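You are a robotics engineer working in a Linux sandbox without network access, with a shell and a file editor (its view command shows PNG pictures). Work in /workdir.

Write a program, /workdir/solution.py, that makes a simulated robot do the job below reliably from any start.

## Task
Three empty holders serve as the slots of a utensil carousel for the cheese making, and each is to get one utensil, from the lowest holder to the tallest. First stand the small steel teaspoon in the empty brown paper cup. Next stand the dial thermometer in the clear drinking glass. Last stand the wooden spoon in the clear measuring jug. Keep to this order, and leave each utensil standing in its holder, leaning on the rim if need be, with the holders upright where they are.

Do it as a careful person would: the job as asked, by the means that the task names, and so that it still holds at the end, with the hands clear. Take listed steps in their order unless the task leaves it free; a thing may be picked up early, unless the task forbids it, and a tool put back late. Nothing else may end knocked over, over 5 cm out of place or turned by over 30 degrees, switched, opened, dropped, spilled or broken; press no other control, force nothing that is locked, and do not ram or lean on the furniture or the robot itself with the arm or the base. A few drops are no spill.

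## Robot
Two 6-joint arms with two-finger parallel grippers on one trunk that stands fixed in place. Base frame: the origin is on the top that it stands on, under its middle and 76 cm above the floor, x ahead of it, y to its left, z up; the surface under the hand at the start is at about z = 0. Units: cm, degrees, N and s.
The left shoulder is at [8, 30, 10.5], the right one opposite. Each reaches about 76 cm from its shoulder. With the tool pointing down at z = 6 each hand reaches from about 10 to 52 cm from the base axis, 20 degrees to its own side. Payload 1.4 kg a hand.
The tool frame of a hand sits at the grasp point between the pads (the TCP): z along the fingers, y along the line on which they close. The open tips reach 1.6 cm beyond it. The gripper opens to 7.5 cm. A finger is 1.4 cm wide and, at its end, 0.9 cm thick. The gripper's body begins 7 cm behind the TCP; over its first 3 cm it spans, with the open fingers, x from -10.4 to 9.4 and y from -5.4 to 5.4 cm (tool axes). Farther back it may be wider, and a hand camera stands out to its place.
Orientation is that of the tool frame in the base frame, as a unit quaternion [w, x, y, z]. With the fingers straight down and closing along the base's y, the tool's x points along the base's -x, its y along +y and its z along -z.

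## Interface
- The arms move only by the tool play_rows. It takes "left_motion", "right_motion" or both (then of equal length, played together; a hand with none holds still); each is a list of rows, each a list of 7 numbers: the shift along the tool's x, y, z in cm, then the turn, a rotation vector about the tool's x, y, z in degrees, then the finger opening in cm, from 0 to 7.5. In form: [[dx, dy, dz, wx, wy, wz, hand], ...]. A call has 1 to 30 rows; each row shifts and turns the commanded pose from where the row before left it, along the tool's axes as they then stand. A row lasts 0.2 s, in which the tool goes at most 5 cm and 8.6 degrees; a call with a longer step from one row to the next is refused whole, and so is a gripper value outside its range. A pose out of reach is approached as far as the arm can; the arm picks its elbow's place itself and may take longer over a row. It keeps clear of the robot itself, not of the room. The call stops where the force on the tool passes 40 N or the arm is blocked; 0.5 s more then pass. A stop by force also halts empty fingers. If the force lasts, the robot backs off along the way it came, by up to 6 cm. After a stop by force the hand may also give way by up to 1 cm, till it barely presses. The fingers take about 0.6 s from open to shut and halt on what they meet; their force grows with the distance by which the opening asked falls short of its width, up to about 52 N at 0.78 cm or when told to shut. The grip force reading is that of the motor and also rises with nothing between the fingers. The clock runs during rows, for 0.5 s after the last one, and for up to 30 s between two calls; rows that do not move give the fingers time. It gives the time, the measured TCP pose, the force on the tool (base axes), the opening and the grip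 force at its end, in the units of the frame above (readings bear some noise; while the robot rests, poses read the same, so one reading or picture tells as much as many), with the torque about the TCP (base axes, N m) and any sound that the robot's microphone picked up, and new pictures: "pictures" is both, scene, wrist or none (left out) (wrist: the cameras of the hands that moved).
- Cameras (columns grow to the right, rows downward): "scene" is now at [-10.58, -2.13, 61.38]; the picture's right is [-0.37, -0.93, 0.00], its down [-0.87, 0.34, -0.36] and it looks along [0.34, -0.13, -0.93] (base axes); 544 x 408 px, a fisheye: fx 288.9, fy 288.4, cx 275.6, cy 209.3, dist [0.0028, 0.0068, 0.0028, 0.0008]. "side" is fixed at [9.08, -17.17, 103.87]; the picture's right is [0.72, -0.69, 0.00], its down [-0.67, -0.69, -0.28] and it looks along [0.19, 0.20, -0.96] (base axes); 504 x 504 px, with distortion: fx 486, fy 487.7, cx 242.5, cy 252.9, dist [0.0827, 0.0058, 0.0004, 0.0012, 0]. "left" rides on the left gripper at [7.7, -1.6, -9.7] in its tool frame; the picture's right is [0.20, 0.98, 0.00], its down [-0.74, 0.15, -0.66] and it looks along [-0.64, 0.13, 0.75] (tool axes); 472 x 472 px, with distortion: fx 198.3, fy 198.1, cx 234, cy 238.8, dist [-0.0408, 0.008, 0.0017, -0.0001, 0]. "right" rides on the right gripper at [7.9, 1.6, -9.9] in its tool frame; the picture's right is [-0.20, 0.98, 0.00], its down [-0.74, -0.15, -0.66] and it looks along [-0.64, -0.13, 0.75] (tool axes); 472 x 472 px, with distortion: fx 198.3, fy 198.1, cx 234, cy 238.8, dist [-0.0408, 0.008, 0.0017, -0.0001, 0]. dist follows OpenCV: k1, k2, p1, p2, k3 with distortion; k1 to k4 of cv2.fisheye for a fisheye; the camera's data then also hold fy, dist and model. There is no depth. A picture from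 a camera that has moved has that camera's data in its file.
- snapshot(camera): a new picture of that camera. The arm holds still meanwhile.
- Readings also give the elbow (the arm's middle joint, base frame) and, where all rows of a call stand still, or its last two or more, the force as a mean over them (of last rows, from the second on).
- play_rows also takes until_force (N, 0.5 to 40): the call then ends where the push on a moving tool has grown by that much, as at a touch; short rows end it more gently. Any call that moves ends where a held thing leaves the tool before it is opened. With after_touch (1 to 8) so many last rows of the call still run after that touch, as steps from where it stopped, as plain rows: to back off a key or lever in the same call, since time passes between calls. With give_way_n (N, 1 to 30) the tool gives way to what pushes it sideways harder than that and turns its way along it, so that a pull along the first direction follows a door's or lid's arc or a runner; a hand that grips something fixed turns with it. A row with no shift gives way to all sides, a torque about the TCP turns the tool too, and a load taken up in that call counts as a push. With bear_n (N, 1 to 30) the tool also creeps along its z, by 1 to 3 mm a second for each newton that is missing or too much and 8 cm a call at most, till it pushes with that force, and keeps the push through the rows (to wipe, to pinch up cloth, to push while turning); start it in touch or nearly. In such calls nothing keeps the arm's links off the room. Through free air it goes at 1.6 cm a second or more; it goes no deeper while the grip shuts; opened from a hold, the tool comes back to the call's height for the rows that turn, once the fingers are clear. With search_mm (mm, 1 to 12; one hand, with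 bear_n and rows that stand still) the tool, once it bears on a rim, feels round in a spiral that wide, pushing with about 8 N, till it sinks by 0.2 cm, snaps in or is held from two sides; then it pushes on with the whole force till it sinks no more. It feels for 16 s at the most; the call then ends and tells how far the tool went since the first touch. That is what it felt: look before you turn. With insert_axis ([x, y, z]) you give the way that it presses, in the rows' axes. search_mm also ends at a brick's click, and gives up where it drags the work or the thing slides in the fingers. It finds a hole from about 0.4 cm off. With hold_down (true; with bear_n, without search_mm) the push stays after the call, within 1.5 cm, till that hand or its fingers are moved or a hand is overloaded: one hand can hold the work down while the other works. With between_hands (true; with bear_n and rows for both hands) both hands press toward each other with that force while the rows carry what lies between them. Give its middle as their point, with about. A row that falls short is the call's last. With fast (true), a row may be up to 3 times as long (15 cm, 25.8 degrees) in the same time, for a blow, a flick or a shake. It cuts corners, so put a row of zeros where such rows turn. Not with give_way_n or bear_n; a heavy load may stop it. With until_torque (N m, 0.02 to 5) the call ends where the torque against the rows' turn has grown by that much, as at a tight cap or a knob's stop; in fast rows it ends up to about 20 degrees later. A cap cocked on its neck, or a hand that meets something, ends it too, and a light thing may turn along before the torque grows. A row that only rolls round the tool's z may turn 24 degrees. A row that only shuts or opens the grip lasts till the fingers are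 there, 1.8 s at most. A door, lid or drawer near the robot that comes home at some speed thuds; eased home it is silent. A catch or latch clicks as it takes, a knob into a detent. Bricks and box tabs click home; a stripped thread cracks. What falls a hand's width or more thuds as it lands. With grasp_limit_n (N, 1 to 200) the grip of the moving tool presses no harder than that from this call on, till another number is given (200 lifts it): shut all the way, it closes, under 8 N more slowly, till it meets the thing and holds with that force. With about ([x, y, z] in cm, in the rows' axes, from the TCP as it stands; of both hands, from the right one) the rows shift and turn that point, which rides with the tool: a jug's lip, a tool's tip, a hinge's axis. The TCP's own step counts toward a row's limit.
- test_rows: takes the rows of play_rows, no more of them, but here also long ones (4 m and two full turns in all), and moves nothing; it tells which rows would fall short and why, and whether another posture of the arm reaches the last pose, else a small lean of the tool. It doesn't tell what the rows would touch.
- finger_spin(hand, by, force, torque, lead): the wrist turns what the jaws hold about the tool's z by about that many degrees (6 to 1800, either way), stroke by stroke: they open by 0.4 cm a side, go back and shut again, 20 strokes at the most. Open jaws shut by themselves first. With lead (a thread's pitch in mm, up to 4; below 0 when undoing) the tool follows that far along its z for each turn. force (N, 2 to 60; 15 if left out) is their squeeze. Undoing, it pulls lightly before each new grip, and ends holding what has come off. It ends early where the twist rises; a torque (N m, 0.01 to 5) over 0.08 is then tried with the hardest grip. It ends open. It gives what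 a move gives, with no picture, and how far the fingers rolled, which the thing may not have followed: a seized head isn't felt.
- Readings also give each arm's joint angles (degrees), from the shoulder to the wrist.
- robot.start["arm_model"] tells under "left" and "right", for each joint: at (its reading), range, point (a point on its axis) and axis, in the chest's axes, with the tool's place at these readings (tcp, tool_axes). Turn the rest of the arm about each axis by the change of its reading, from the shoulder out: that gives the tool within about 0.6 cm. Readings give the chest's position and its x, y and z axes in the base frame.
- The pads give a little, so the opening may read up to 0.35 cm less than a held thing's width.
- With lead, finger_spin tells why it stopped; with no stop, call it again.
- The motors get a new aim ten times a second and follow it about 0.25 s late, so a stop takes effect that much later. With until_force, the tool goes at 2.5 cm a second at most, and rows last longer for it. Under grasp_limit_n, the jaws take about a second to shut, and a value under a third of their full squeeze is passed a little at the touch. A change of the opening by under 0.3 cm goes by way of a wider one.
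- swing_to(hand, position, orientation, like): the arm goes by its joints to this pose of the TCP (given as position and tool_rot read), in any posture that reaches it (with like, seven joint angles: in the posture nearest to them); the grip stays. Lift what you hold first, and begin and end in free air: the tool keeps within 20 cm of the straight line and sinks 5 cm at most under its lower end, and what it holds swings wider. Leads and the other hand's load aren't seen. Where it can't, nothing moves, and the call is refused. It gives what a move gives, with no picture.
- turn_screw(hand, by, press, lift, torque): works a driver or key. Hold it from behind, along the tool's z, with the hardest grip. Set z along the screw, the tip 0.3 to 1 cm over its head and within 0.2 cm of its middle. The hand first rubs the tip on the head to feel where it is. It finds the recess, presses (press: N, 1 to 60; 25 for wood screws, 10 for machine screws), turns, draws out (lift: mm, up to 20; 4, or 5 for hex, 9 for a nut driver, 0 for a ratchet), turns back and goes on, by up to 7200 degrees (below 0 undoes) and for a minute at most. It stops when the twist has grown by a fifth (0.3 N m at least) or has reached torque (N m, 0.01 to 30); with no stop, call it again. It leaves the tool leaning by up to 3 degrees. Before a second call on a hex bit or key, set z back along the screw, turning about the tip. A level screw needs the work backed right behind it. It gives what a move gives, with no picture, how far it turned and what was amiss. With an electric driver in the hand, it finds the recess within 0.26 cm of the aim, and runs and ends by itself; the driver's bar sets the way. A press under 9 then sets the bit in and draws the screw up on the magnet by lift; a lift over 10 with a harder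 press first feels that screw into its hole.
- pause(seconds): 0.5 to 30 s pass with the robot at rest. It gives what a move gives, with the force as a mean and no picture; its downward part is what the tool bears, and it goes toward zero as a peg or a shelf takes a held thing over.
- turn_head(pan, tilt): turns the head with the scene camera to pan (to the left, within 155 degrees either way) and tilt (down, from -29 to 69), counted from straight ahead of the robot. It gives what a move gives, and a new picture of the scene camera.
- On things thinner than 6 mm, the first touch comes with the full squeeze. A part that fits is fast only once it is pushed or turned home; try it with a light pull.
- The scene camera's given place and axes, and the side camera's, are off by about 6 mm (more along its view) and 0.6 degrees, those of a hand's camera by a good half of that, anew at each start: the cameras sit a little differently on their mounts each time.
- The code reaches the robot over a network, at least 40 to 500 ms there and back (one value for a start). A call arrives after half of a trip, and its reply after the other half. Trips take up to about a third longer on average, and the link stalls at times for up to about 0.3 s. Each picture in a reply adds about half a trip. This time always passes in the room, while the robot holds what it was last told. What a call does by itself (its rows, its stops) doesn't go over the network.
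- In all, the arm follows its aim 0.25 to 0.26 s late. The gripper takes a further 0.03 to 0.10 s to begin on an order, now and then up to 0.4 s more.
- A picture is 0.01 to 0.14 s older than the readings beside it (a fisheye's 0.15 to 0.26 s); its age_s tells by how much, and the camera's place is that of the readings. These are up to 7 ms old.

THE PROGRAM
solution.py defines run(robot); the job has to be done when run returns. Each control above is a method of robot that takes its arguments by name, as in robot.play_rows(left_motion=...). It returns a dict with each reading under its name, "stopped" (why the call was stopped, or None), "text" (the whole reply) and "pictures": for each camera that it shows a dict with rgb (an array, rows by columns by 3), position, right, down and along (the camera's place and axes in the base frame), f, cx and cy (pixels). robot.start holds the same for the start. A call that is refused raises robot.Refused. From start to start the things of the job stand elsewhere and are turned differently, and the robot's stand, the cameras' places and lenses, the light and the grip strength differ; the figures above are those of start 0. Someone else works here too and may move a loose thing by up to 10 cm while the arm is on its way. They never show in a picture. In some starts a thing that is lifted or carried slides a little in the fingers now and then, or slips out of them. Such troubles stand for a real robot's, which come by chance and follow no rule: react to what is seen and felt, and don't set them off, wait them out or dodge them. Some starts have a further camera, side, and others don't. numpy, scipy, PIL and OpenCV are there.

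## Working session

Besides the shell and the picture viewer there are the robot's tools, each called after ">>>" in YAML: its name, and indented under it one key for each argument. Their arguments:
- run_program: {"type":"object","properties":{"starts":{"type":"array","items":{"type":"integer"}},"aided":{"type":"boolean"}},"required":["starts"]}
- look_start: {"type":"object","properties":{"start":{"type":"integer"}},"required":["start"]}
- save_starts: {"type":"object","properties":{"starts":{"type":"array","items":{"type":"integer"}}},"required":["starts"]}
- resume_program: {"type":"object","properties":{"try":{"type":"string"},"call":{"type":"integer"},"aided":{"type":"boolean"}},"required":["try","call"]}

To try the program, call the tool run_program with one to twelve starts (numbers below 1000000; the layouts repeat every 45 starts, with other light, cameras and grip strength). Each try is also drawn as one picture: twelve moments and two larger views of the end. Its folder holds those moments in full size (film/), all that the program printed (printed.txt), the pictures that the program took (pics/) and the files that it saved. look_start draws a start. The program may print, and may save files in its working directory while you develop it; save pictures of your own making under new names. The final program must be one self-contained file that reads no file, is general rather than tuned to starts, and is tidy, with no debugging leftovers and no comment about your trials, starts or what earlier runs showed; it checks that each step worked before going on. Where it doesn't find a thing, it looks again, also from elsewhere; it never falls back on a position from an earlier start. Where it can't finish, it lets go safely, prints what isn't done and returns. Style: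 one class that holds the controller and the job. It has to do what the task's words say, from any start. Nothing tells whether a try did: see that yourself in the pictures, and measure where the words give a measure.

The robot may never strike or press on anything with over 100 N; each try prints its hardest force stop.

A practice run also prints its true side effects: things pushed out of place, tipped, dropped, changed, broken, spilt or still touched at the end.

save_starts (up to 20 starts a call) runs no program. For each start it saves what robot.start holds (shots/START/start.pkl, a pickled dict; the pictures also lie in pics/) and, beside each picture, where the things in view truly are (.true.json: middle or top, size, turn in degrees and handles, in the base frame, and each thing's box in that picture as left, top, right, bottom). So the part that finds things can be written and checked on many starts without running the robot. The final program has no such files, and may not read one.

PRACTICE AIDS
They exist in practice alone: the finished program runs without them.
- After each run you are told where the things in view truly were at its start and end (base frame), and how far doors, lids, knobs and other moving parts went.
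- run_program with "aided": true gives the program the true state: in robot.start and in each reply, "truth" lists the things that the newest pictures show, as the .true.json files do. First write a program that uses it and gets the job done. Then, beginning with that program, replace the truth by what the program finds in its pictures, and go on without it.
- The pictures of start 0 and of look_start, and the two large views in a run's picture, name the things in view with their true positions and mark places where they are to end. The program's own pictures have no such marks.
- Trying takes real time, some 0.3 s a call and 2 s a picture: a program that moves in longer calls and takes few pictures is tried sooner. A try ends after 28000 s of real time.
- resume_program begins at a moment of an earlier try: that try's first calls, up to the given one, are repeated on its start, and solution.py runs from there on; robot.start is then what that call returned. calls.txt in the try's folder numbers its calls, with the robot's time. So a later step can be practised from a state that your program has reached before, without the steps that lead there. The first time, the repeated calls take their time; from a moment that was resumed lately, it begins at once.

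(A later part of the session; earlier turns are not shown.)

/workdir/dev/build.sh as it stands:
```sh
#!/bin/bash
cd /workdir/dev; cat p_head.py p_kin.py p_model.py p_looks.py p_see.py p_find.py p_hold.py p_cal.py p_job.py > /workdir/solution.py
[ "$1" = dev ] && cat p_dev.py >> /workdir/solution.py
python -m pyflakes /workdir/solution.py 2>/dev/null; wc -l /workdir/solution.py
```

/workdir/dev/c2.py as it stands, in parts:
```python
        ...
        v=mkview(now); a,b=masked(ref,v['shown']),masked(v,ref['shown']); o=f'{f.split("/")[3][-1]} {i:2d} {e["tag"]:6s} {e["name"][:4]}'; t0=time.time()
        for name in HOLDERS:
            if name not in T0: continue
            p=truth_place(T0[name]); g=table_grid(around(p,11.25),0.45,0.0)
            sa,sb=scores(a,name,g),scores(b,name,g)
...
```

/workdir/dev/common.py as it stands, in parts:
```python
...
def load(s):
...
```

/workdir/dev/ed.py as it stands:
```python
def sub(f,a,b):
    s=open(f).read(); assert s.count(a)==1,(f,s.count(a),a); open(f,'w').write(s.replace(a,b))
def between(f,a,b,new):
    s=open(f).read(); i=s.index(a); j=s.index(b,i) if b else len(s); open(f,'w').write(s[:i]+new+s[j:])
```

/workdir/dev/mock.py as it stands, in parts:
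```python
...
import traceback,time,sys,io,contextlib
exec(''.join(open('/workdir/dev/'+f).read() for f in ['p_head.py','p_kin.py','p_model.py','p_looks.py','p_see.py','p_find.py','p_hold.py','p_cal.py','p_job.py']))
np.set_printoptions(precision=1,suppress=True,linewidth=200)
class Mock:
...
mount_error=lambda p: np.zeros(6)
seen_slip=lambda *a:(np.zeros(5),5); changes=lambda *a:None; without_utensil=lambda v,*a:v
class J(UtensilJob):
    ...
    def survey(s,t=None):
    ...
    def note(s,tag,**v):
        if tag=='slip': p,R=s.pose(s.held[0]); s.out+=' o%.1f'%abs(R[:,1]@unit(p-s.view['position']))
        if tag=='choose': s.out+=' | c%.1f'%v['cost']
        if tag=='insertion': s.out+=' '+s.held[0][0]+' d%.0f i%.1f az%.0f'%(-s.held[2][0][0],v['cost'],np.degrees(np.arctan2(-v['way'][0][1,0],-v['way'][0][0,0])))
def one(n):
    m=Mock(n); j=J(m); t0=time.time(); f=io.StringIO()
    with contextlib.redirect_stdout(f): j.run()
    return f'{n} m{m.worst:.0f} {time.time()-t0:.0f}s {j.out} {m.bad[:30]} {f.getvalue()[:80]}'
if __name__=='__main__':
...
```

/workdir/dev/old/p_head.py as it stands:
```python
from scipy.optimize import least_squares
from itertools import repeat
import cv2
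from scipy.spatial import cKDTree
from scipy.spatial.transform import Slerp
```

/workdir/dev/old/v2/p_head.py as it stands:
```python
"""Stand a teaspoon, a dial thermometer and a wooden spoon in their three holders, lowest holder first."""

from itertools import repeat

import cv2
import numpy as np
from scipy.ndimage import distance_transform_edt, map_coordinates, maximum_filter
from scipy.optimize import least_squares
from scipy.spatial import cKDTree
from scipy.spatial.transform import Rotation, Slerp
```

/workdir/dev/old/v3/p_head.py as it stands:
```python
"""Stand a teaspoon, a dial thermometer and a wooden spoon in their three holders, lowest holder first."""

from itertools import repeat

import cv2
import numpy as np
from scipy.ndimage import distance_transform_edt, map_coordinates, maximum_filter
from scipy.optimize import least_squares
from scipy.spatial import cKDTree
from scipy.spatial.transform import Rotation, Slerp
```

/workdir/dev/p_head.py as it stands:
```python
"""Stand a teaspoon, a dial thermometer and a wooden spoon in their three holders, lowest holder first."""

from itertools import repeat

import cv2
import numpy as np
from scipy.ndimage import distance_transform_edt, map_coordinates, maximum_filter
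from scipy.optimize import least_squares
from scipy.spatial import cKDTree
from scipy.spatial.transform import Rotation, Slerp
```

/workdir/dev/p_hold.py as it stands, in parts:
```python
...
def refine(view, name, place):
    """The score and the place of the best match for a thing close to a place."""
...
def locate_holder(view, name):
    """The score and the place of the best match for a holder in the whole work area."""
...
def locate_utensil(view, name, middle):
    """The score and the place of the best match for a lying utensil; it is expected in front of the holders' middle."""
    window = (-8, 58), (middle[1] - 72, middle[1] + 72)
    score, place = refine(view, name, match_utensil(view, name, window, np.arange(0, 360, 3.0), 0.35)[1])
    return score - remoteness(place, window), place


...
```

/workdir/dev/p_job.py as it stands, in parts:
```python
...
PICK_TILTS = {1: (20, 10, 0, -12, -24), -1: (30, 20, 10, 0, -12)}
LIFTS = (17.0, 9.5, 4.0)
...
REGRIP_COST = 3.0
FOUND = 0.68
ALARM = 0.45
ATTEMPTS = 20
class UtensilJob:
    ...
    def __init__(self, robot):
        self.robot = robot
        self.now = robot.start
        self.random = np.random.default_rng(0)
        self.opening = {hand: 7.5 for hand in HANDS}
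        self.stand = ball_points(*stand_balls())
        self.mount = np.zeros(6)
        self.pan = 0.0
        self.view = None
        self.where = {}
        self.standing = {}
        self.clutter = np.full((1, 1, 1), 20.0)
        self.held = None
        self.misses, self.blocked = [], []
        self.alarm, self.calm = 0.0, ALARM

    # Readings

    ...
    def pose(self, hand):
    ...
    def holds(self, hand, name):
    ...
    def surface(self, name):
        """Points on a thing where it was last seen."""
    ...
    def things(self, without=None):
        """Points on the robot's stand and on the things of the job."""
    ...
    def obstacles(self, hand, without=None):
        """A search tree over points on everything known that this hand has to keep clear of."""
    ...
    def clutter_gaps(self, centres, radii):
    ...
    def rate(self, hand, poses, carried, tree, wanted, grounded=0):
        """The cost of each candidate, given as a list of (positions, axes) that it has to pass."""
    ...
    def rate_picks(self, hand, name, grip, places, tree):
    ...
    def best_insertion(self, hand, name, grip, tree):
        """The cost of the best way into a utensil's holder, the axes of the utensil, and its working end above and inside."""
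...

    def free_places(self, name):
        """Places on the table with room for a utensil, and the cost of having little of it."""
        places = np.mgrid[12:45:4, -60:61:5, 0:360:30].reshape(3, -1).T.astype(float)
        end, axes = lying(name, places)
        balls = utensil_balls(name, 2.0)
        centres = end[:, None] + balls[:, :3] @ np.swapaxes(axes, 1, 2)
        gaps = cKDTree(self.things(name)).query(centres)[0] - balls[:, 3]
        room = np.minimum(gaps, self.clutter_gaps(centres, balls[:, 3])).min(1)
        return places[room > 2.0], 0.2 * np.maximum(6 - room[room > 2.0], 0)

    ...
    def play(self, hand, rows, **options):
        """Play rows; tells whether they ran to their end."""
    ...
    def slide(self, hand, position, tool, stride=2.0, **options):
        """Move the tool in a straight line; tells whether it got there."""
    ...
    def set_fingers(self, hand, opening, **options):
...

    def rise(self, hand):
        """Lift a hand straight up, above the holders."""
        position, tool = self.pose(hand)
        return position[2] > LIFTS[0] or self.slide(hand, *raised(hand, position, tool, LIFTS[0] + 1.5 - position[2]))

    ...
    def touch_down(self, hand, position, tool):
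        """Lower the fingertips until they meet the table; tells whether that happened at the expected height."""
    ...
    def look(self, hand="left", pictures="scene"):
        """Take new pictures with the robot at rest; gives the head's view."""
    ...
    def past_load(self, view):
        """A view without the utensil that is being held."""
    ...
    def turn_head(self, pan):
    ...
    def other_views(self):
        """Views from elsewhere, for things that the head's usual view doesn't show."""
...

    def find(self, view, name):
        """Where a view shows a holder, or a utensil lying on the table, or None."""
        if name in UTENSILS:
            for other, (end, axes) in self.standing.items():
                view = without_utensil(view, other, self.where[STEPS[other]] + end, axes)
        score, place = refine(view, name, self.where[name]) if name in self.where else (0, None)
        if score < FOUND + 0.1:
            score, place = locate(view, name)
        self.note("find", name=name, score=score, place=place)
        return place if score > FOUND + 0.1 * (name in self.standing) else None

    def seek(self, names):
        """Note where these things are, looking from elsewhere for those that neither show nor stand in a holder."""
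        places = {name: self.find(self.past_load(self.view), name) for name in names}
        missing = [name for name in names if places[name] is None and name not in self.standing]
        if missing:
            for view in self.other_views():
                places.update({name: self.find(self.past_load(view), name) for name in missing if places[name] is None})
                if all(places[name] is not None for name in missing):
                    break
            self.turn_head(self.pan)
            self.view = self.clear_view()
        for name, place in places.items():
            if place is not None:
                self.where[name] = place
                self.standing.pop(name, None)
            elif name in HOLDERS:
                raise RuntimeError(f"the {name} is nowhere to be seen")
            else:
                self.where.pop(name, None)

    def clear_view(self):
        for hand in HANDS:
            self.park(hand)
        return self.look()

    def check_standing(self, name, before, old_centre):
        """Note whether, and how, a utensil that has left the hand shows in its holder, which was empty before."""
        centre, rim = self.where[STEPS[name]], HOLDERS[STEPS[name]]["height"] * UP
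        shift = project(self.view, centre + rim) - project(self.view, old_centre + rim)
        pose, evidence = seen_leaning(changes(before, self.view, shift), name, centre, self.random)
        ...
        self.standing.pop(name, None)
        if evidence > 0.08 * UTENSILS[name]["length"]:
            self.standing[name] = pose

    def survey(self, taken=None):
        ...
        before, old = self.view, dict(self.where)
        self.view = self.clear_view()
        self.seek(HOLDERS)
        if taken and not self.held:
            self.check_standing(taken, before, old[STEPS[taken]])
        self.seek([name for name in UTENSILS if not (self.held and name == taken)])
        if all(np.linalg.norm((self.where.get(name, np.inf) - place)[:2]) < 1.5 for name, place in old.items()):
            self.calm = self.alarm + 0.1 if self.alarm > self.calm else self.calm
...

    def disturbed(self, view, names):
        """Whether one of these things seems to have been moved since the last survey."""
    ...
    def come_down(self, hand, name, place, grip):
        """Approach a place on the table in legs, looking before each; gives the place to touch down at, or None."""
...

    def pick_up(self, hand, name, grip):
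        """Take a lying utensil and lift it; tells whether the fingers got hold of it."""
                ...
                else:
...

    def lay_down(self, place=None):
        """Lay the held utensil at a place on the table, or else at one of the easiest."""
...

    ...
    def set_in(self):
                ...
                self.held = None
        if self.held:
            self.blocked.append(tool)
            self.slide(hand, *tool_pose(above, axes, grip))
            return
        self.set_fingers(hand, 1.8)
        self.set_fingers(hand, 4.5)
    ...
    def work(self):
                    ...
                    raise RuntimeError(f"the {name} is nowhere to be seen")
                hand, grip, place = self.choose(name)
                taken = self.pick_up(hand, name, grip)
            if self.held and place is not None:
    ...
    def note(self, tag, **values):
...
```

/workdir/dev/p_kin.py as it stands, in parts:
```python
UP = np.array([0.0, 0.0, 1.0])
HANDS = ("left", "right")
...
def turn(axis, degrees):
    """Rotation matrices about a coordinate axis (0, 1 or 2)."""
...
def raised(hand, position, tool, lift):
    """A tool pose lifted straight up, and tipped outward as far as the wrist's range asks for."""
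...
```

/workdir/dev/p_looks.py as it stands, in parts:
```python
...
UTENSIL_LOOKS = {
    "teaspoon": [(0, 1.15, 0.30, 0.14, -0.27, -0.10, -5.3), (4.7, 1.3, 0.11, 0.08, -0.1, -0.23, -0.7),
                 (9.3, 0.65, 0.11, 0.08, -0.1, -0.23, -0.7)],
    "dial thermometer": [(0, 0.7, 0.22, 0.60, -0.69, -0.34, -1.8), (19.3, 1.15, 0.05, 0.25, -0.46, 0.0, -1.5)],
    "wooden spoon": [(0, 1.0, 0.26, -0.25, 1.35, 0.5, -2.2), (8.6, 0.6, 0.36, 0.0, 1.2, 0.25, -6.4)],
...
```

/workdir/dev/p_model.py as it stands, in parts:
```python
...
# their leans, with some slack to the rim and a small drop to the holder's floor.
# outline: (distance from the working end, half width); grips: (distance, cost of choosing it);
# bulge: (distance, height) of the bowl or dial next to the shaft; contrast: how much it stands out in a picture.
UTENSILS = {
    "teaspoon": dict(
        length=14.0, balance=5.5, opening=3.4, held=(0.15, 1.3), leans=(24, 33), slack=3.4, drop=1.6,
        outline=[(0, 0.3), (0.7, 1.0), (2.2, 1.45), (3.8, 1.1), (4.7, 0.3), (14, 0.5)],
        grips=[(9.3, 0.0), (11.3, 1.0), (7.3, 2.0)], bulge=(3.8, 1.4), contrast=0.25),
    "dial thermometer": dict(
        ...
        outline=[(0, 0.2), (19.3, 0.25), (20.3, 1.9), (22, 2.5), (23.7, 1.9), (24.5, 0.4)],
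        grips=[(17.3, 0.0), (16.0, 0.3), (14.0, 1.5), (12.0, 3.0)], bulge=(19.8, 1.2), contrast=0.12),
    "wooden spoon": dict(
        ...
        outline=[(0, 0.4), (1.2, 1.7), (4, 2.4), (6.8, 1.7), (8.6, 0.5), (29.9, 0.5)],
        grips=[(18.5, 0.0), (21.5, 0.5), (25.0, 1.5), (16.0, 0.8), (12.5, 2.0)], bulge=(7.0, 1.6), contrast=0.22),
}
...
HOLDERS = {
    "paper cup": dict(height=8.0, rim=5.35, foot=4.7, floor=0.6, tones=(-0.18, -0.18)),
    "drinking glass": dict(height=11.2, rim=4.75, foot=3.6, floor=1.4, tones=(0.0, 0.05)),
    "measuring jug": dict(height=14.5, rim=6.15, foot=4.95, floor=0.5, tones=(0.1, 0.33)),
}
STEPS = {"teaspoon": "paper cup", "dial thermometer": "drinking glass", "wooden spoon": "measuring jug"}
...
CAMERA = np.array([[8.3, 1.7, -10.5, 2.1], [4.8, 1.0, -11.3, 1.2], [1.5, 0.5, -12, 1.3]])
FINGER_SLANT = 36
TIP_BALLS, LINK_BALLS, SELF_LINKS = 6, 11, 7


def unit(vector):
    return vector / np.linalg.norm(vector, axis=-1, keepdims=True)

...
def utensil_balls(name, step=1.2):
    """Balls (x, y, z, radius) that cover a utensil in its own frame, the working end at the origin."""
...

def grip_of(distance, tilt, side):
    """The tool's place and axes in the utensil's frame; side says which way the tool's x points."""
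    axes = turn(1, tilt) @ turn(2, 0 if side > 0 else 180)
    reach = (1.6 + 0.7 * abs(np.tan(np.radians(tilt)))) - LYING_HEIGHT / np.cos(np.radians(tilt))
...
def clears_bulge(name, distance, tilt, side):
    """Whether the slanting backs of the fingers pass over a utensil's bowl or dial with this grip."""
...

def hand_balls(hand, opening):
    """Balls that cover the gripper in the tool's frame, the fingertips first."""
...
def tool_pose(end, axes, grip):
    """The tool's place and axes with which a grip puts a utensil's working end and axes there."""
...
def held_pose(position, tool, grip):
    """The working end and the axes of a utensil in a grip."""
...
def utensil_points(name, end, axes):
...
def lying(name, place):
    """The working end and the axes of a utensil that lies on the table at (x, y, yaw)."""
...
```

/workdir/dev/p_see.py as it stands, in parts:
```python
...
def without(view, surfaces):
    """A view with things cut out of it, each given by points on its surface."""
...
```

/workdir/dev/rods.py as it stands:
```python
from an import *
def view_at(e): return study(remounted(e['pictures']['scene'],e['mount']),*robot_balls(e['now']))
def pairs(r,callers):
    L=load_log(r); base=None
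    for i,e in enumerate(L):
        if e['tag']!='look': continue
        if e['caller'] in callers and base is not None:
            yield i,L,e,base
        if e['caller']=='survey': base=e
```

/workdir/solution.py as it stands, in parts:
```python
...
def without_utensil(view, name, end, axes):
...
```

```bash
cd /workdir/dev; python - <<'E'
import pickle
W=pickle.load(open('W2.pkl','rb')); W['teaspoon'][0]=(0, 1.15, 0.21, 0.13, -0.32, -0.18, -1.0); pickle.dump(W,open('W2.pkl','wb'))
E
rm /tmp/neg.pkl; export OMP_NUM_THREADS=1 OPENBLAS_NUM_THREADS=1; mkdir -p /tmp/snap; cp *.py W2.pkl /tmp/snap/; (python u2.py tea dia woo > /tmp/u2.out 2>&1 &) ; sleep 3; echo started
```

```text
started
```

```bash
cd /workdir/dev; cat > mc2.py <<'E'
from mock import *
O=pickle.load(open('mc.pkl','rb'))
def best(j,u,grips,opening):
    out=[]
    for h in HANDS:
        tree=j.obstacles(h,u); end,axes=lying(u,j.where[u]); G=(np.array([g[0] for g in grips]),np.array([g[1] for g in grips]))
        position,tool=end+G[0]@axes.T,axes@G[1]
        carried=hand_balls(h,opening); wanted=np.where(np.arange(len(carried))<TIP_BALLS,1.8,3.0)
        poses=[(position,tool)]+[raised(h,position,tool,l) for l in LIFTS[::-1]]
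        out.append(j.rate(h,poses,carried,tree,wanted,TIP_BALLS+6))
    return np.min(out)
def yawed(d,t,s,yaw):
    p,R=grip_of(d,t,s); Z=turn(2,yaw); c=np.array([-d,0,0]); return c+Z@(p-c),Z@R
TL={1:(20,10,0,-12,-24,-36,-48),-1:(48,38,30,20,10,0,-12,-20)}
def one(o):
    n,moved,res,where,cl=o; j=J(Mock(n)); j.survey(); j.where=where; j.clutter=cl; u=list(STEPS)[int(np.argmax(res))]; L=UTENSILS[u]['length']
    D={'teaspoon':(5.8,7.3,9.3,11.3,13.2),'dial thermometer':(1,3,6,9,12,14,16,17.3,18.3),'wooden spoon':(10,12.5,16,18.5,21.5,25,28.5)}[u]; op=UTENSILS[u]['opening']
    mk=lambda D,T,Y=(0,):[yawed(d,t,s,y) for d in D for s in (1,-1) for t in T[s] for y in Y if clears_bulge(u,d,t,s)]
    r=[max(res),best(j,u,mk(D,PICK_TILTS),op),best(j,u,mk(D,TL),op),best(j,u,mk(D,TL),2.2),best(j,u,mk(D,TL,(-30,0,30)),op)]
    hd={'teaspoon':2.2,'dial thermometer':22,'wooden spoon':4}[u]
    r.append(best(j,u,[yawed(hd,t,1,y) for t in (10,0,-15,-30,-45) for y in (range(0,360,20) if u[0]=='d' else (0,180))],7.2 if u[0]!='t' else 5))
    return n,u[:4],moved[:4],r
from multiprocessing import Pool
with Pool(1) as p: R=p.map(one,O)
X=np.array([r[3] for r in R]); X=np.c_[X,np.minimum(X[:,2],X[:,5]),np.minimum(X[:,4],X[:,5])]
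print('base,dist,+tilt,narrow,+yaw,head,tilt|head,yaw|head'); print('inf',np.isinf(X).sum(0),'>6',(X>6).sum(0),'>3',(X>3).sum(0))
for r in R:
    if r[3][2]>6: print(r[:3],np.array(r[3]))
E
export OMP_NUM_THREADS=1 OPENBLAS_NUM_THREADS=1; sed -i 's/without_utensil=lambda v,\*a:v/without=lambda v,*a:v/' mock.py; time python mc2.py
```

```text
base,dist,+tilt,narrow,+yaw,head,tilt|head,yaw|head
inf [24 12  9  6  0  7  3  0] >6 [39 24 19 16  1 12  4  0] >3 [63 51 47 43  8 49 38  5]
(3, 'dial', 'drin') [inf inf inf inf 6.5 3.7]
(6, 'teas', 'teas') [inf 7.5 6.5 4.9 3.  0.2]
(7, 'teas', 'teas') [inf inf inf 7.1 1.1 2.6]
(8, 'teas', 'pape') [6.1 6.1 6.1 6.1 1.1 inf]
(10, 'dial', 'dial') [inf inf inf inf 5.5 3.7]
(10, 'dial', 'dial') [inf inf 7.1 6.9 2.7 3.7]
(16, 'dial', 'dial') [inf inf inf inf 1.8 inf]
(24, 'dial', 'dial') [inf 6.1 6.1 5.3 1.3 4.2]
(27, 'dial', 'dial') [inf inf inf inf 3.6 3.7]
(27, 'dial', 'dial') [inf inf inf 6.8 2.9 3.7]
(28, 'teas', 'teas') [ inf  inf  inf 10.   0.5  inf]
(30, 'dial', 'dial') [7.9 7.9 7.9 5.8 3.4 2.4]
(30, 'dial', 'dial') [inf inf inf inf 4.6 4. ]
(31, 'dial', 'drin') [7.8 7.8 7.8 7.8 0.5 0.2]
(31, 'dial', 'dial') [7.9 7.9 6.8 6.8 0.5 3.8]
(33, 'dial', 'drin') [7.4 7.4 7.4 7.4 0.9 0.8]
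(35, 'dial', 'dial') [inf inf inf inf 3.9 inf]
(38, 'dial', 'dial') [inf 6.6 6.6 6.6 4.9 0. ]
(41, 'dial', 'drin') [inf inf 7.  6.8 1.8 3.7]
real	0m29.550s
user	0m15.113s
sys	0m3.275s
```

```bash
cd /workdir/dev; python - <<'E'
from ed import *
# model
sub('p_model.py','held=(0.15, 1.3)','held=(0.06, 1.3)')
sub('p_model.py','''# outline: (distance from the working end, half width); grips: (distance, cost of choosing it);
''','''# outline: (distance from the working end, half width); grips: (distance, cost of choosing it);
# shaft: from where to where it can be taken to be moved out of a tight spot;
''')
sub('p_model.py','bulge=(3.8, 1.4), contrast','shaft=(5.8, 13.2), bulge=(3.8, 1.4), contrast')
sub('p_model.py','bulge=(19.8, 1.2), contrast','shaft=(1.5, 18.0), bulge=(19.8, 1.2), contrast')
sub('p_model.py','bulge=(7.0, 1.6), contrast','shaft=(10.0, 28.5), bulge=(7.0, 1.6), contrast')
sub('p_model.py','''def grip_of(distance, tilt, side):
    """The tool's place and axes in the utensil's frame; side says which way the tool's x points."""
    axes = turn(1, tilt) @''','''def grip_of(distance, tilt, side, twist=0):
    """The tool's place and axes in the utensil's frame; side says which way the tool's x points.

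    With a twist the fingers straddle the utensil askew, and turn it on the table as they shut.
    """
    axes = turn(2, twist) @ turn(1, tilt) @''')
sub('p_model.py','''def hand_balls(hand, opening):''','''def grip_options(name, tight):
    """Ways (hand, distance, tilt, side, twist, cost) to take a utensil: the usual ones, or those for a tight spot."""
    spec = UTENSILS[name]
    grips = [(d, 1 + abs(d - spec["balance"]) / 8) for d in np.linspace(*spec["shaft"], 7)] if tight else spec["grips"]
    return [Option(hand, distance, tilt, side, twist, cost + (min(tilt, 0) / 20) ** 2 + (tilt / 40) ** 2 + abs(twist) / 15)
            for hand in HANDS for distance, cost in grips for side in (1, -1)
            for tilt in PICK_TILTS[side] + (STEEP_TILTS if tight else ()) if clears_bulge(name, distance, tilt, side)
            and side * tilt < 25 for twist in (TWISTS if tight else (0,))]


def hand_balls(hand, opening):''')
E
grep -n "PICK_TILTS\|without_utensil\|locate" p_*.py | grep -v "aided\|p_exp"; cat /tmp/u2.out
```

```text
p_hold.py:47:def locate_holder(view, name):
p_hold.py:52:def locate_utensil(view, name, middle):
p_job.py:5:PICK_TILTS = {1: (20, 10, 0, -12, -24), -1: (30, 20, 10, 0, -12)}
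p_job.py:168:                   for tilt in PICK_TILTS[side] if clears_bulge(name, distance, tilt, side)]
p_job.py:327:        return without_utensil(view, name, *held_pose(*self.pose(hand), grip))
p_job.py:357:                view = without_utensil(view, other, self.where[STEPS[other]] + end, axes)
p_job.py:360:            score, place = locate(view, name)
p_job.py:462:                    self.view = without_utensil(self.view, name, *lying(name, self.where.pop(name)))
p_model.py:81:            for tilt in PICK_TILTS[side] + (STEEP_TILTS if tight else ()) if clears_bulge(name, distance, tilt, side)
```

```bash
cd /workdir/dev; python - <<'E'
from ed import *
sub('p_head.py','from itertools import repeat','from collections import namedtuple\nfrom itertools import product, repeat')
between('p_model.py','def grip_options','def hand_balls','''def grip_options(name, tight=False):
    """The usual ways to take a utensil, or the further ones that only serve to move it out of a tight spot."""
    spec = UTENSILS[name]
    grips, tilts, twists = spec["grips"], TILTS, (0,)
    if tight:
        grips = [(distance, 2 + abs(distance - spec["balance"]) / 4) for distance in np.linspace(*spec["shaft"], 7)]
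        tilts, twists = TILTS + (-35, -45), (0, -28, 28)
    return [Option(hand, grip_of(distance, side * tilt, side, twist), grip_of(distance, side * tilt, side),
                   cost + (min(side * tilt, 0) / 20) ** 2 + (tilt / 40) ** 2 + abs(twist) / 10)
            for hand, (distance, cost), side, tilt, twist in product(HANDS, grips, (1, -1), tilts, twists)
            if clears_bulge(name, distance, side * tilt, side)]


''')
sub('p_model.py','''FINGER_SLANT = 36
''','''FINGER_SLANT = 36
TILTS = (20, 10, 0, -12, -24)
''')
sub('p_model.py','''SELF_LINKS = 6, 11, 7
''','''SELF_LINKS = 6, 11, 7

# A way to take a utensil: the grip with which the open fingers come down, and the one that they have when shut.
Option = namedtuple("Option", "hand approach grip cost")
''')
sub('p_job.py','''PICK_TILTS = {1: (20, 10, 0, -12, -24), -1: (30, 20, 10, 0, -12)}
''','')
sub('p_job.py','''FOUND = 0.68
''','''SURE, LIKELY = 0.72, 0.55
STANDING = 0.9
''')
between('p_job.py','    def free_places','    # Paths','''    def room(self, name, end, axes):
        """The gap from a utensil, lying in each of these poses, to anything beside or over it."""
        balls = utensil_balls(name, 2.0)
        centres = end[:, None] + balls[:, :3] @ np.swapaxes(axes, 1, 2)
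        gaps = [cKDTree(self.things(name)[:, :2]).query(centres[..., :2])[0]]
        gaps += [np.linalg.norm((centres - self.where[holder])[..., :2], axis=-1) - spec["rim"] for holder, spec in HOLDERS.items()]
        gaps += [self.clutter_gaps(centres + height * UP, 0) for height in (0, 5)]
        return (np.array(gaps) - balls[:, 3]).min((0, 2))

    def free_places(self, name):
        """Places on the table with room for a utensil, and the cost of having little of it."""
        places = np.mgrid[12:45:4, -60:61:5, 0:360:30].reshape(3, -1).T.astype(float)
        room = self.room(name, *lying(name, places))
        return places[room > 1.5], 0.2 * np.maximum(5.5 - room[room > 1.5], 0)

    def rate_option(self, name, option, tree):
        """The cost of taking a utensil from where it lies, with regard to the ways that have missed it before."""
        hand, approach, grip, _ = option
        here = self.where[name][None]
        cost = self.rate_picks(hand, name, approach, here, tree)[0]
        if np.isfinite(cost):
            room = self.room(name, *held_pose(*tool_pose(*lying(name, here), approach), grip))[0]
            cost += (4 * min(room + 0.3, 0)) ** 2 if room > 0 or np.allclose(approach[1], grip[1]) else np.inf
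        for missed in self.misses:
            alike = np.trace(approach[1].T @ missed.approach[1]) > 2.9
            cost += (hand == missed.hand) * (1 + 2 * alike) + 1.5 * (abs(grip[0][0] - missed.grip[0][0]) < 1.2)
        return cost

    def choose(self, name):
        """The way to take a utensil, and a place to lay it down first where none leads well into the holder."""
        trees = {hand: self.obstacles(hand, name) for hand in HANDS}
        options = grip_options(name)
        pick = np.array([self.rate_option(name, option, trees[option.hand]) for option in options])
        setting = np.array([cost + self.best_insertion(hand, name, grip, trees[hand])[0] for hand, _, grip, cost in options])
        cost, choice = (pick + setting).min(), (options[np.argmin(pick + setting)], None)
        if pick.min() > 2 * REGRIP_COST:
            further = grip_options(name, tight=True)
            options += further
            pick = np.r_[pick, [self.rate_option(name, option, trees[option.hand]) for option in further]]
            setting = np.r_[setting, np.full(len(further), np.inf)]
        if cost > setting.min() + pick.min() + REGRIP_COST:
            places, tightness = self.free_places(name)
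            pick += [0.4 * option.cost for option in options]
            useful = np.flatnonzero((setting < setting.min() + 1.5) | (pick < pick.min() + 1.5))
            there = np.array([self.rate_picks(options[k].hand, name, options[k].grip, places, trees[options[k].hand]) for k in useful])
            first, second = pick[useful, None] + there, there + setting[useful, None]
            total = first.min(0) + second.min(0) + tightness + REGRIP_COST
            total += 0.01 * np.linalg.norm((places - self.where[name])[:, :2], axis=1)
            best = np.argmin(total)
            if total[best] < cost:
                cost, choice = total[best], (options[useful[np.argmin(first[:, best])]], places[best])
        self.note("choose", cost=cost, pick=pick.min(), setting=setting.min(), direct=(pick + setting).min())
        if not np.isfinite(cost):
            raise RuntimeError(f"no hand can bring the {name} into the {STEPS[name]}")
        return choice

''')
sub('p_job.py','''                self.held = None
                return False
            if self.now["stopped"]:''','''                self.release()
                return False
            if self.now["stopped"]:''')
sub('p_job.py','''    def rise(self, hand):''','''    def release(self):
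        (hand, name, _), self.held = self.held, None
        self.set_fingers(hand, UTENSILS[name]["opening"])

    def rise(self, hand):''')
sub('p_job.py','''            self.held = None
            self.set_fingers(hand, UTENSILS[name]["opening"])
        self.rise(hand)

    def aim''','''            if self.held:
                self.release()
        self.rise(hand)

    def aim''')
sub('p_job.py','without_utensil(view, name, *held_pose(*self.pose(hand), grip))','without(view, [utensil_points(name, *held_pose(*self.pose(hand), grip))])')
between('p_job.py','    def find(self','    def clear_view','''    def find(self, view, name):
        """The score and the place of the best match for a holder, or for a utensil lying on the table."""
        view = self.past_load(view)
        score, place = refine(view, name, self.where[name]) if name in self.where else (0, None)
        if score < SURE + 0.1:
            if name in HOLDERS:
                score, place = locate_holder(view, name)
            else:
                others = [other for other in self.where if other != name] + list(self.standing)
                score, place = locate_utensil(without(view, map(self.surface, others)), name, self.where["drinking glass"])
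        self.note("find", name=name, score=score, place=place)
        confirmed = name in self.where and np.linalg.norm((place - self.where[name])[:2]) < 1.5
        return score + 0.15 * confirmed, place

    def seek(self, name):
        """Note where a thing is, looking from elsewhere if it neither shows clearly nor stands in a holder."""
        score, place = self.find(self.view, name)
        if score < SURE and name not in self.standing:
            for view in self.other_views():
                score, place = max((score, place), self.find(view, name), key=lambda match: match[0])
                if score > SURE:
                    break
            self.turn_head(self.pan)
            self.view = self.clear_view()
        if score > (SURE if name in self.standing else LIKELY):
            self.where[name] = place
            self.standing.pop(name, None)
        elif name in HOLDERS:
            raise RuntimeError(f"the {name} is nowhere to be seen")
        else:
            self.where.pop(name, None)

''')
sub('p_job.py','if evidence > 0.08 * UTENSILS[name]["length"]:','if evidence > STANDING:')
sub('p_job.py','''        self.seek(HOLDERS)
''','''        for name in HOLDERS:
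            self.seek(name)
''')
sub('p_job.py','''        self.seek([name for name in UTENSILS if not (self.held and name == taken)])
''','''        for name in reversed(UTENSILS):
            if not (self.held and name == taken):
                self.seek(name)
''')
between('p_job.py','    def pick_up','    def lay_down','''    def pick_up(self, name, option):
        """Take a lying utensil and lift it; tells whether the fingers got hold of it."""
        hand, approach, grip, _ = option
        self.opening[hand] = UTENSILS[name]["opening"]
        place, taken = self.come_down(hand, name, self.where[name], approach), False
        if place is not None:
            position, tool = tool_pose(*lying(name, place), approach)
            self.slide(hand, *raised(hand, position, tool, LIFTS[-1]))
            if self.touch_down(hand, position, tool) and not self.disturbed(self.look(hand), [name]):
                self.play(hand, [[*(-0.4 * UP @ tool), 0, 0, 0, self.opening[hand]]])
                taken = any(self.set_fingers(hand, 0.0) for _ in range(3)) and self.holds(hand, name)
                self.note("gripped", name=name, hand=hand, target=position)
                if taken:
                    self.view = without(self.view, [self.surface(name)])
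                    del self.where[name]
                    self.held = hand, name, grip
                    self.slide(hand, *raised(hand, position, tool, LIFTS[-1]), 1.5)
                else:
                    self.set_fingers(hand, UTENSILS[name]["opening"])
        if not taken and self.alarm <= self.calm:
            self.misses.append(option)
        self.rise(hand)
        return taken

''')
sub('p_job.py','''                hand, grip, place = self.choose(name)
                taken = self.pick_up(hand, name, grip)''','''                option, place = self.choose(name)
                taken = self.pick_up(name, option)''')
E
cat /tmp/u2.out
```

```text
(no output)
```

```bash
cd /workdir/dev; python - <<'E'
from ed import *
sub('p_job.py','''                self.release()
                return False''','''                self.release(**options)
                return False''')
sub('p_job.py','''    def release(self):
        (hand, name, _), self.held = self.held, None
        self.set_fingers(hand, UTENSILS[name]["opening"])''','''    def release(self, **options):
        (hand, name, _), self.held = self.held, None
        self.set_fingers(hand, UTENSILS[name]["opening"], **options)''')
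sub('p_hold.py','(-8, 58)','(0, 56)')
s=open('mock.py').read()
s=s.replace("def one(n):\n    m=Mock(n); j=J(m);","def one(n):\n    if n>=1000: o=pickle.load(open('mc.pkl','rb'))[n-1000]; m=Mock(o[0]); j=J(m); j.true=o[3]; j.C=o[4]\n    else: m=Mock(n); j=J(m)\n    pass;")
s=s.replace("if tag=='choose': s.out+=' | c%.1f'%v['cost']","if tag=='choose': s.out+=' | c%.1f'%v['cost']").replace("s.out+=' o%.1f'%abs(R[:,1]@unit(p-s.view['position']))","pass").replace("+' d%.0f i%.1f az%.0f'%(-s.held[2][0][0],v['cost'],np.degrees(np.arctan2(-v['way'][0][1,0],-v['way'][0][0,0])))","+'%.0f'%(-s.held[2][0][0])")
open('mock.py','w').write(s)
E
sleep 420; cat /tmp/u2.out; pgrep -f u2.py | wc -l
```

```text
3
```

```bash
while pgrep -f "python u2.py" >/dev/null; do sleep 10; done; cat /tmp/u2.out
```

```text
(no output)
```

```bash
ps aux | grep u2 | head; ls -la /tmp/u2.out /tmp/neg.pkl /workdir/dev/W2.pkl; cat /tmp/u2.out
```

```text
agent     5923  0.0  0.0   3784  2356 ?        R    11:42   0:00 grep u2
-rw-r--r-- 1 agent agent   0 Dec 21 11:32 /tmp/u2.out
-rw-r--r-- 1 agent agent 514 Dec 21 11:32 /workdir/dev/W2.pklls: cannot access '/tmp/neg.pkl': No such file or directory
```

```bash
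while kill -0 5807 2>/dev/null; do sleep 5; done; cat /tmp/u2.out
```

```text
teaspoon 119 low [('21_111.12', 0.74), ('21_111.13', 0.74), ('s78', 0.76), ('21_111.3', 0.76), ('s59', 0.77), ('21_111.22', 0.78), ('s47', 0.78), ('21_111.24', 0.79)]
  high [('s61', 0.53, [-7, 17, 268]), ('21_110.88', 0.51, [20, 33, 13]), ('21_110.62', 0.5, [23, 31, 28]), ('s15', 0.5, [-7, -16, 95]), ('s10', 0.47, [53, 29, 5]), ('s42', 0.46, [46, 43, 196]), ('21_108.74', 0.42, [32, -13, 84]), ('21_108.10', 0.42, [32, -13, 85])]
  median [ 1.13  1.07 -0.31 -0.24  0.    0.99  0.43 -0.12 -0.25  0.    1.18  0.67 -0.18 -0.35  0.  ] 
  lowest [ 0.69  0.69 -0.21 -0.13  0.05  0.65 -0.06 -0.08 -0.16  0.    1.35 -0.45 -0.04 -0.37  0.  ] [ 0.99  1.07 -0.18 -0.13  0.    0.77  0.81 -0.13 -0.15  0.    0.48  0.49 -0.18 -0.21  0.  ]
   [(0, 1.15, 0.21, 0.15, -0.28, -0.15, -0.49), (4.7, 1.3, 0.13, 0.03, 0.03, -0.12, -1.22), (9.3, 0.65, 0.19, 0.03, -0.08, -0.24, -2.18)] new true [0.74 0.74 0.74 0.76] false [0.52 0.51 0.5  0.46]
dial thermometer 130 low [('s26', 0.85), ('s79', 0.87), ('s38', 0.87), ('21_108.3', 0.92), ('s34', 0.96), ('s61', 0.97), ('21_110.88', 0.97), ('s25', 0.98)]
  high [('s15', 0.72, [-7, -20, 270]), ('s10', 0.64, [55, 29, 184]), ('s61', 0.57, [-7, 13, 88]), ('s3', 0.5, [-7, 23, 86]), ('21_109.3', 0.49, [54, 5, 89]), ('s85', 0.49, [-7, -22, 270]), ('s19', 0.48, [55, 5, 90]), ('21_109.10', 0.41, [54, 5, 90])]
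  median [ 0.76  0.55 -0.12 -0.06  0.01  1.73  1.26 -0.23  0.42  0.  ] 
  lowest [ 0.61  0.63 -0.11 -0.06  0.03  0.82  0.71 -0.12  0.24  0.  ] [ 0.34  0.45 -0.1  -0.07  0.03  1.76  1.24 -0.19  0.43  0.  ]
   [(0, 0.7, 0.16, 0.46, -0.32, -0.07, -1.08), (19.3, 1.15, 0.15, 0.2, -0.42, 0.0, -2.32)] new true [0.71 0.86 0.86 0.88] false [0.43 0.36 0.35 0.35]
wooden spoon 125 low [('21_110.88', 0.72), ('s67', 0.81), ('17_102.3', 0.83), ('s83', 0.84), ('s37', 0.84), ('21_110.62', 0.85), ('21_113.10', 0.86), ('s26', 0.88)]
  high [('s19', 0.58, [26, -21, 95]), ('s71', 0.53, [24, 7, 272]), ('s11', 0.52, [29, -17, 270]), ('s27', 0.52, [30, -26, 95]), ('s43', 0.51, [29, -2, 272]), ('21_106.66', 0.51, [28, -16, 89]), ('17_104.3', 0.5, [30, -17, 93]), ('s62', 0.49, [30, -17, 93])]
  median [ 0.67 -0.41  0.14 -0.01  0.    1.11  0.08  0.16  0.02  0.  ] 
  lowest [ 0.15 -0.48  0.14 -0.01  0.05  1.17 -0.74  0.11 -0.16  0.  ] [ 0.61 -0.54  0.08 -0.02  0.    0.92  0.31  0.11  0.01  0.  ]
   [(0, 1.0, 0.19, -0.14, 0.99, -0.21, -0.93), (8.6, 0.6, 0.43, 0.07, 1.23, -0.24, -2.3)] new true [0.8  0.81 0.82 0.84] false [0.51 0.47 0.44 0.44]
```

```bash
cd /workdir/dev; python - <<'E'
from ed import *
between('p_looks.py','    "teaspoon"','    "dial thermometer"','''    "teaspoon": [(0, 1.15, 0.21, 0.15, -0.28, -0.15, -1.0), (4.7, 1.3, 0.13, 0.03, 0.0, -0.12, -1.2),
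                 (9.3, 0.65, 0.19, 0.03, -0.08, -0.24, -2.2)],
''')
sub('p_job.py','0.72, 0.55','0.72, 0.58')
E
mv W2.pkl W2.old; ./build.sh dev; export OMP_NUM_THREADS=1 OPENBLAS_NUM_THREADS=1; time python mock.py > /tmp/mock.out; cut -c1-110 /tmp/mock.out | awk '{printf "%s ;; ", $0} END {print ""}'
```

```text
1318 /workdir/solution.py
0 m4 10s  | c0.5 l9 | c0.7 l17 | c0.8 l22   ;; 1 m4 8s  | c2.3 r10 | c1.1 l17 | c0.6 l19   ;; 2 m5 13s  | c6.0 LAY | c0.0 l9 | c1.4 l17 | c0.7 l19   ;; 3 m5 10s  | c0.5 l9 | c2.1 r16 | c0.7 l19   ;; 4 m4 19s  | c5.7 LAY | c0.2 r9 | c5.3 LAY | c0.2 r17 | c1.2 r18   ;; 5 m4 8s  | c0.4 r10 | c0.5 l16 | c1.8 l22   ;; 6 m4 8s  | c0.5 l9 | c1.8 r16 | c0.7 l19   ;; 7 m4 8s  | c0.3 r10 | c3.1 l18 | c0.7 l19   ;; 8 m4 13s  | c5.3 LAY | c0.1 r9 | c1.3 r16 | c0.5 l19   ;; 9 m4 8s  | c0.2 l9 | c1.2 l17 | c2.6 r18   ;; 10 m4 8s  | c0.1 l9 | c3.0 r16 | c0.8 l19   ;; 11 m5 14s  | c3.9 LAY | c0.1 l9 | c0.4 r17 | c1.8 r18   ;; 12 m4 9s  | c0.3 r9 | c0.6 l17 | c0.7 l19   ;; 13 m5 7s  | c1.9 l9 | c2.8 l18 | c0.6 l19   ;; 14 m5 22s  | c3.8 LAY | c0.1 l9 | c4.0 LAY | c0.6 r17 | c1.4 r18   ;; 15 m5 15s  | c0.2 r9 | c4.2 LAY | c0.7 r17 | c3.2 r18   ;; 16 m1 14s  | c0.2 r9 | c4.1 LAY | c0.7 r17 | c0.6 l19   ;; 17 m4 6s  | c0.2 r9 | c1.6 r16 | c2.3 l22   ;; 18 m4 7s  | c2.7 r10 | c0.6 l17 | c0.6 l19   ;; 19 m5 9s  | c0.2 l9 | c0.2 r17 | c0.6 l19   ;; 20 m4 7s  | c0.2 l9 | c1.7 r18 | c0.7 l19   ;; 21 m5 10s  | c4.1 r9 | c3.2 r16 | c0.6 l19   ;; 22 m4 8s  | c0.2 l9 | c2.9 r16 | c0.7 l19   ;; 23 m6 6s  | c0.7 r9 | c1.8 r17 | c1.1 l18   ;; 24 m2 7s  | c1.1 r9 | c3.3 r16 | c1.1 l22   ;; 25 m4 11s  | c9.1 LAY | c0.1 l9 | c0.7 r16 | c0.7 l19   ;; 26 m4 11s  | c0.6 l10 | c2.0 l16 | c4.5 LAY | c0.8 l19   ;; 27 m4 8s  | c0.3 r9 | c1.8 r17 | c1.7 r18   ;; 28 m-2 14s  | c5.0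 LAY | c0.2 l9 | c2.8 r16 | c0.6 l19 ['begin', 'rise', 'slide'] [ 0  ;; 29 m2 12s  | c0.9 l9 | c4.5 r14 | c0.6 l19   ;; 30 m5 7s  | c0.7 l9 | c1.6 l16 | c1.6 l18   ;; 31 m5 8s  | c0.2 l9 | c0.7 l16 | c1.2 l18   ;; 32 m4 15s  | c1.0 l9 | c4.2 LAY | c0.6 l17 | c0.7 l19   ;; 33 m4 8s  | c2.1 r12 | c1.8 r17 | c0.6 l19   ;; 34 m4 16s  | c3.9 LAY | c0.3 r9 | c3.3 r16 | c0.7 l19   ;; 35 m3 15s  | c0.2 r9 | c3.6 LAY | c0.2 r17 | c0.6 l19   ;; 36 m4 7s  | c0.1 l9 | c1.7 r17 | c0.7 l19   ;; 37 m4 7s  | c0.8 l9 | c1.9 r16 | c1.1 r18   ;; 38 m4 7s  | c0.5 l10 | c1.6 r18 | c0.6 l19   ;; 39 m4 7s  | c0.2 r9 | c1.0 r16 | c0.6 l19   ;; 40 m4 7s  | c0.1 l9 | c0.2 l17 | c0.6 l19   ;; 41 m4 16s  | c0.2 r9 | c3.4 LAY | c0.2 r17 | c0.6 l19   ;; 42 m7 8s  | c0.2 l9 | c1.0 l16 | c0.6 l19   ;; 43 m4 16s  | c0.3 r9 | c3.5 LAY | c0.2 r17 | c0.6 l19   ;; 44 m4 10s  | c0.4 r9 | c2.9 r16 | c0.7 r19   ;; 
real	3m53.963s
user	7m36.995s
sys	0m2.437s
```

```bash
cd /workdir/dev; export OMP_NUM_THREADS=1 OPENBLAS_NUM_THREADS=1; (python mock.py $(seq 1000 1062) > /tmp/mock2.out 2>&1 &); echo ok
```

```text
ok
```

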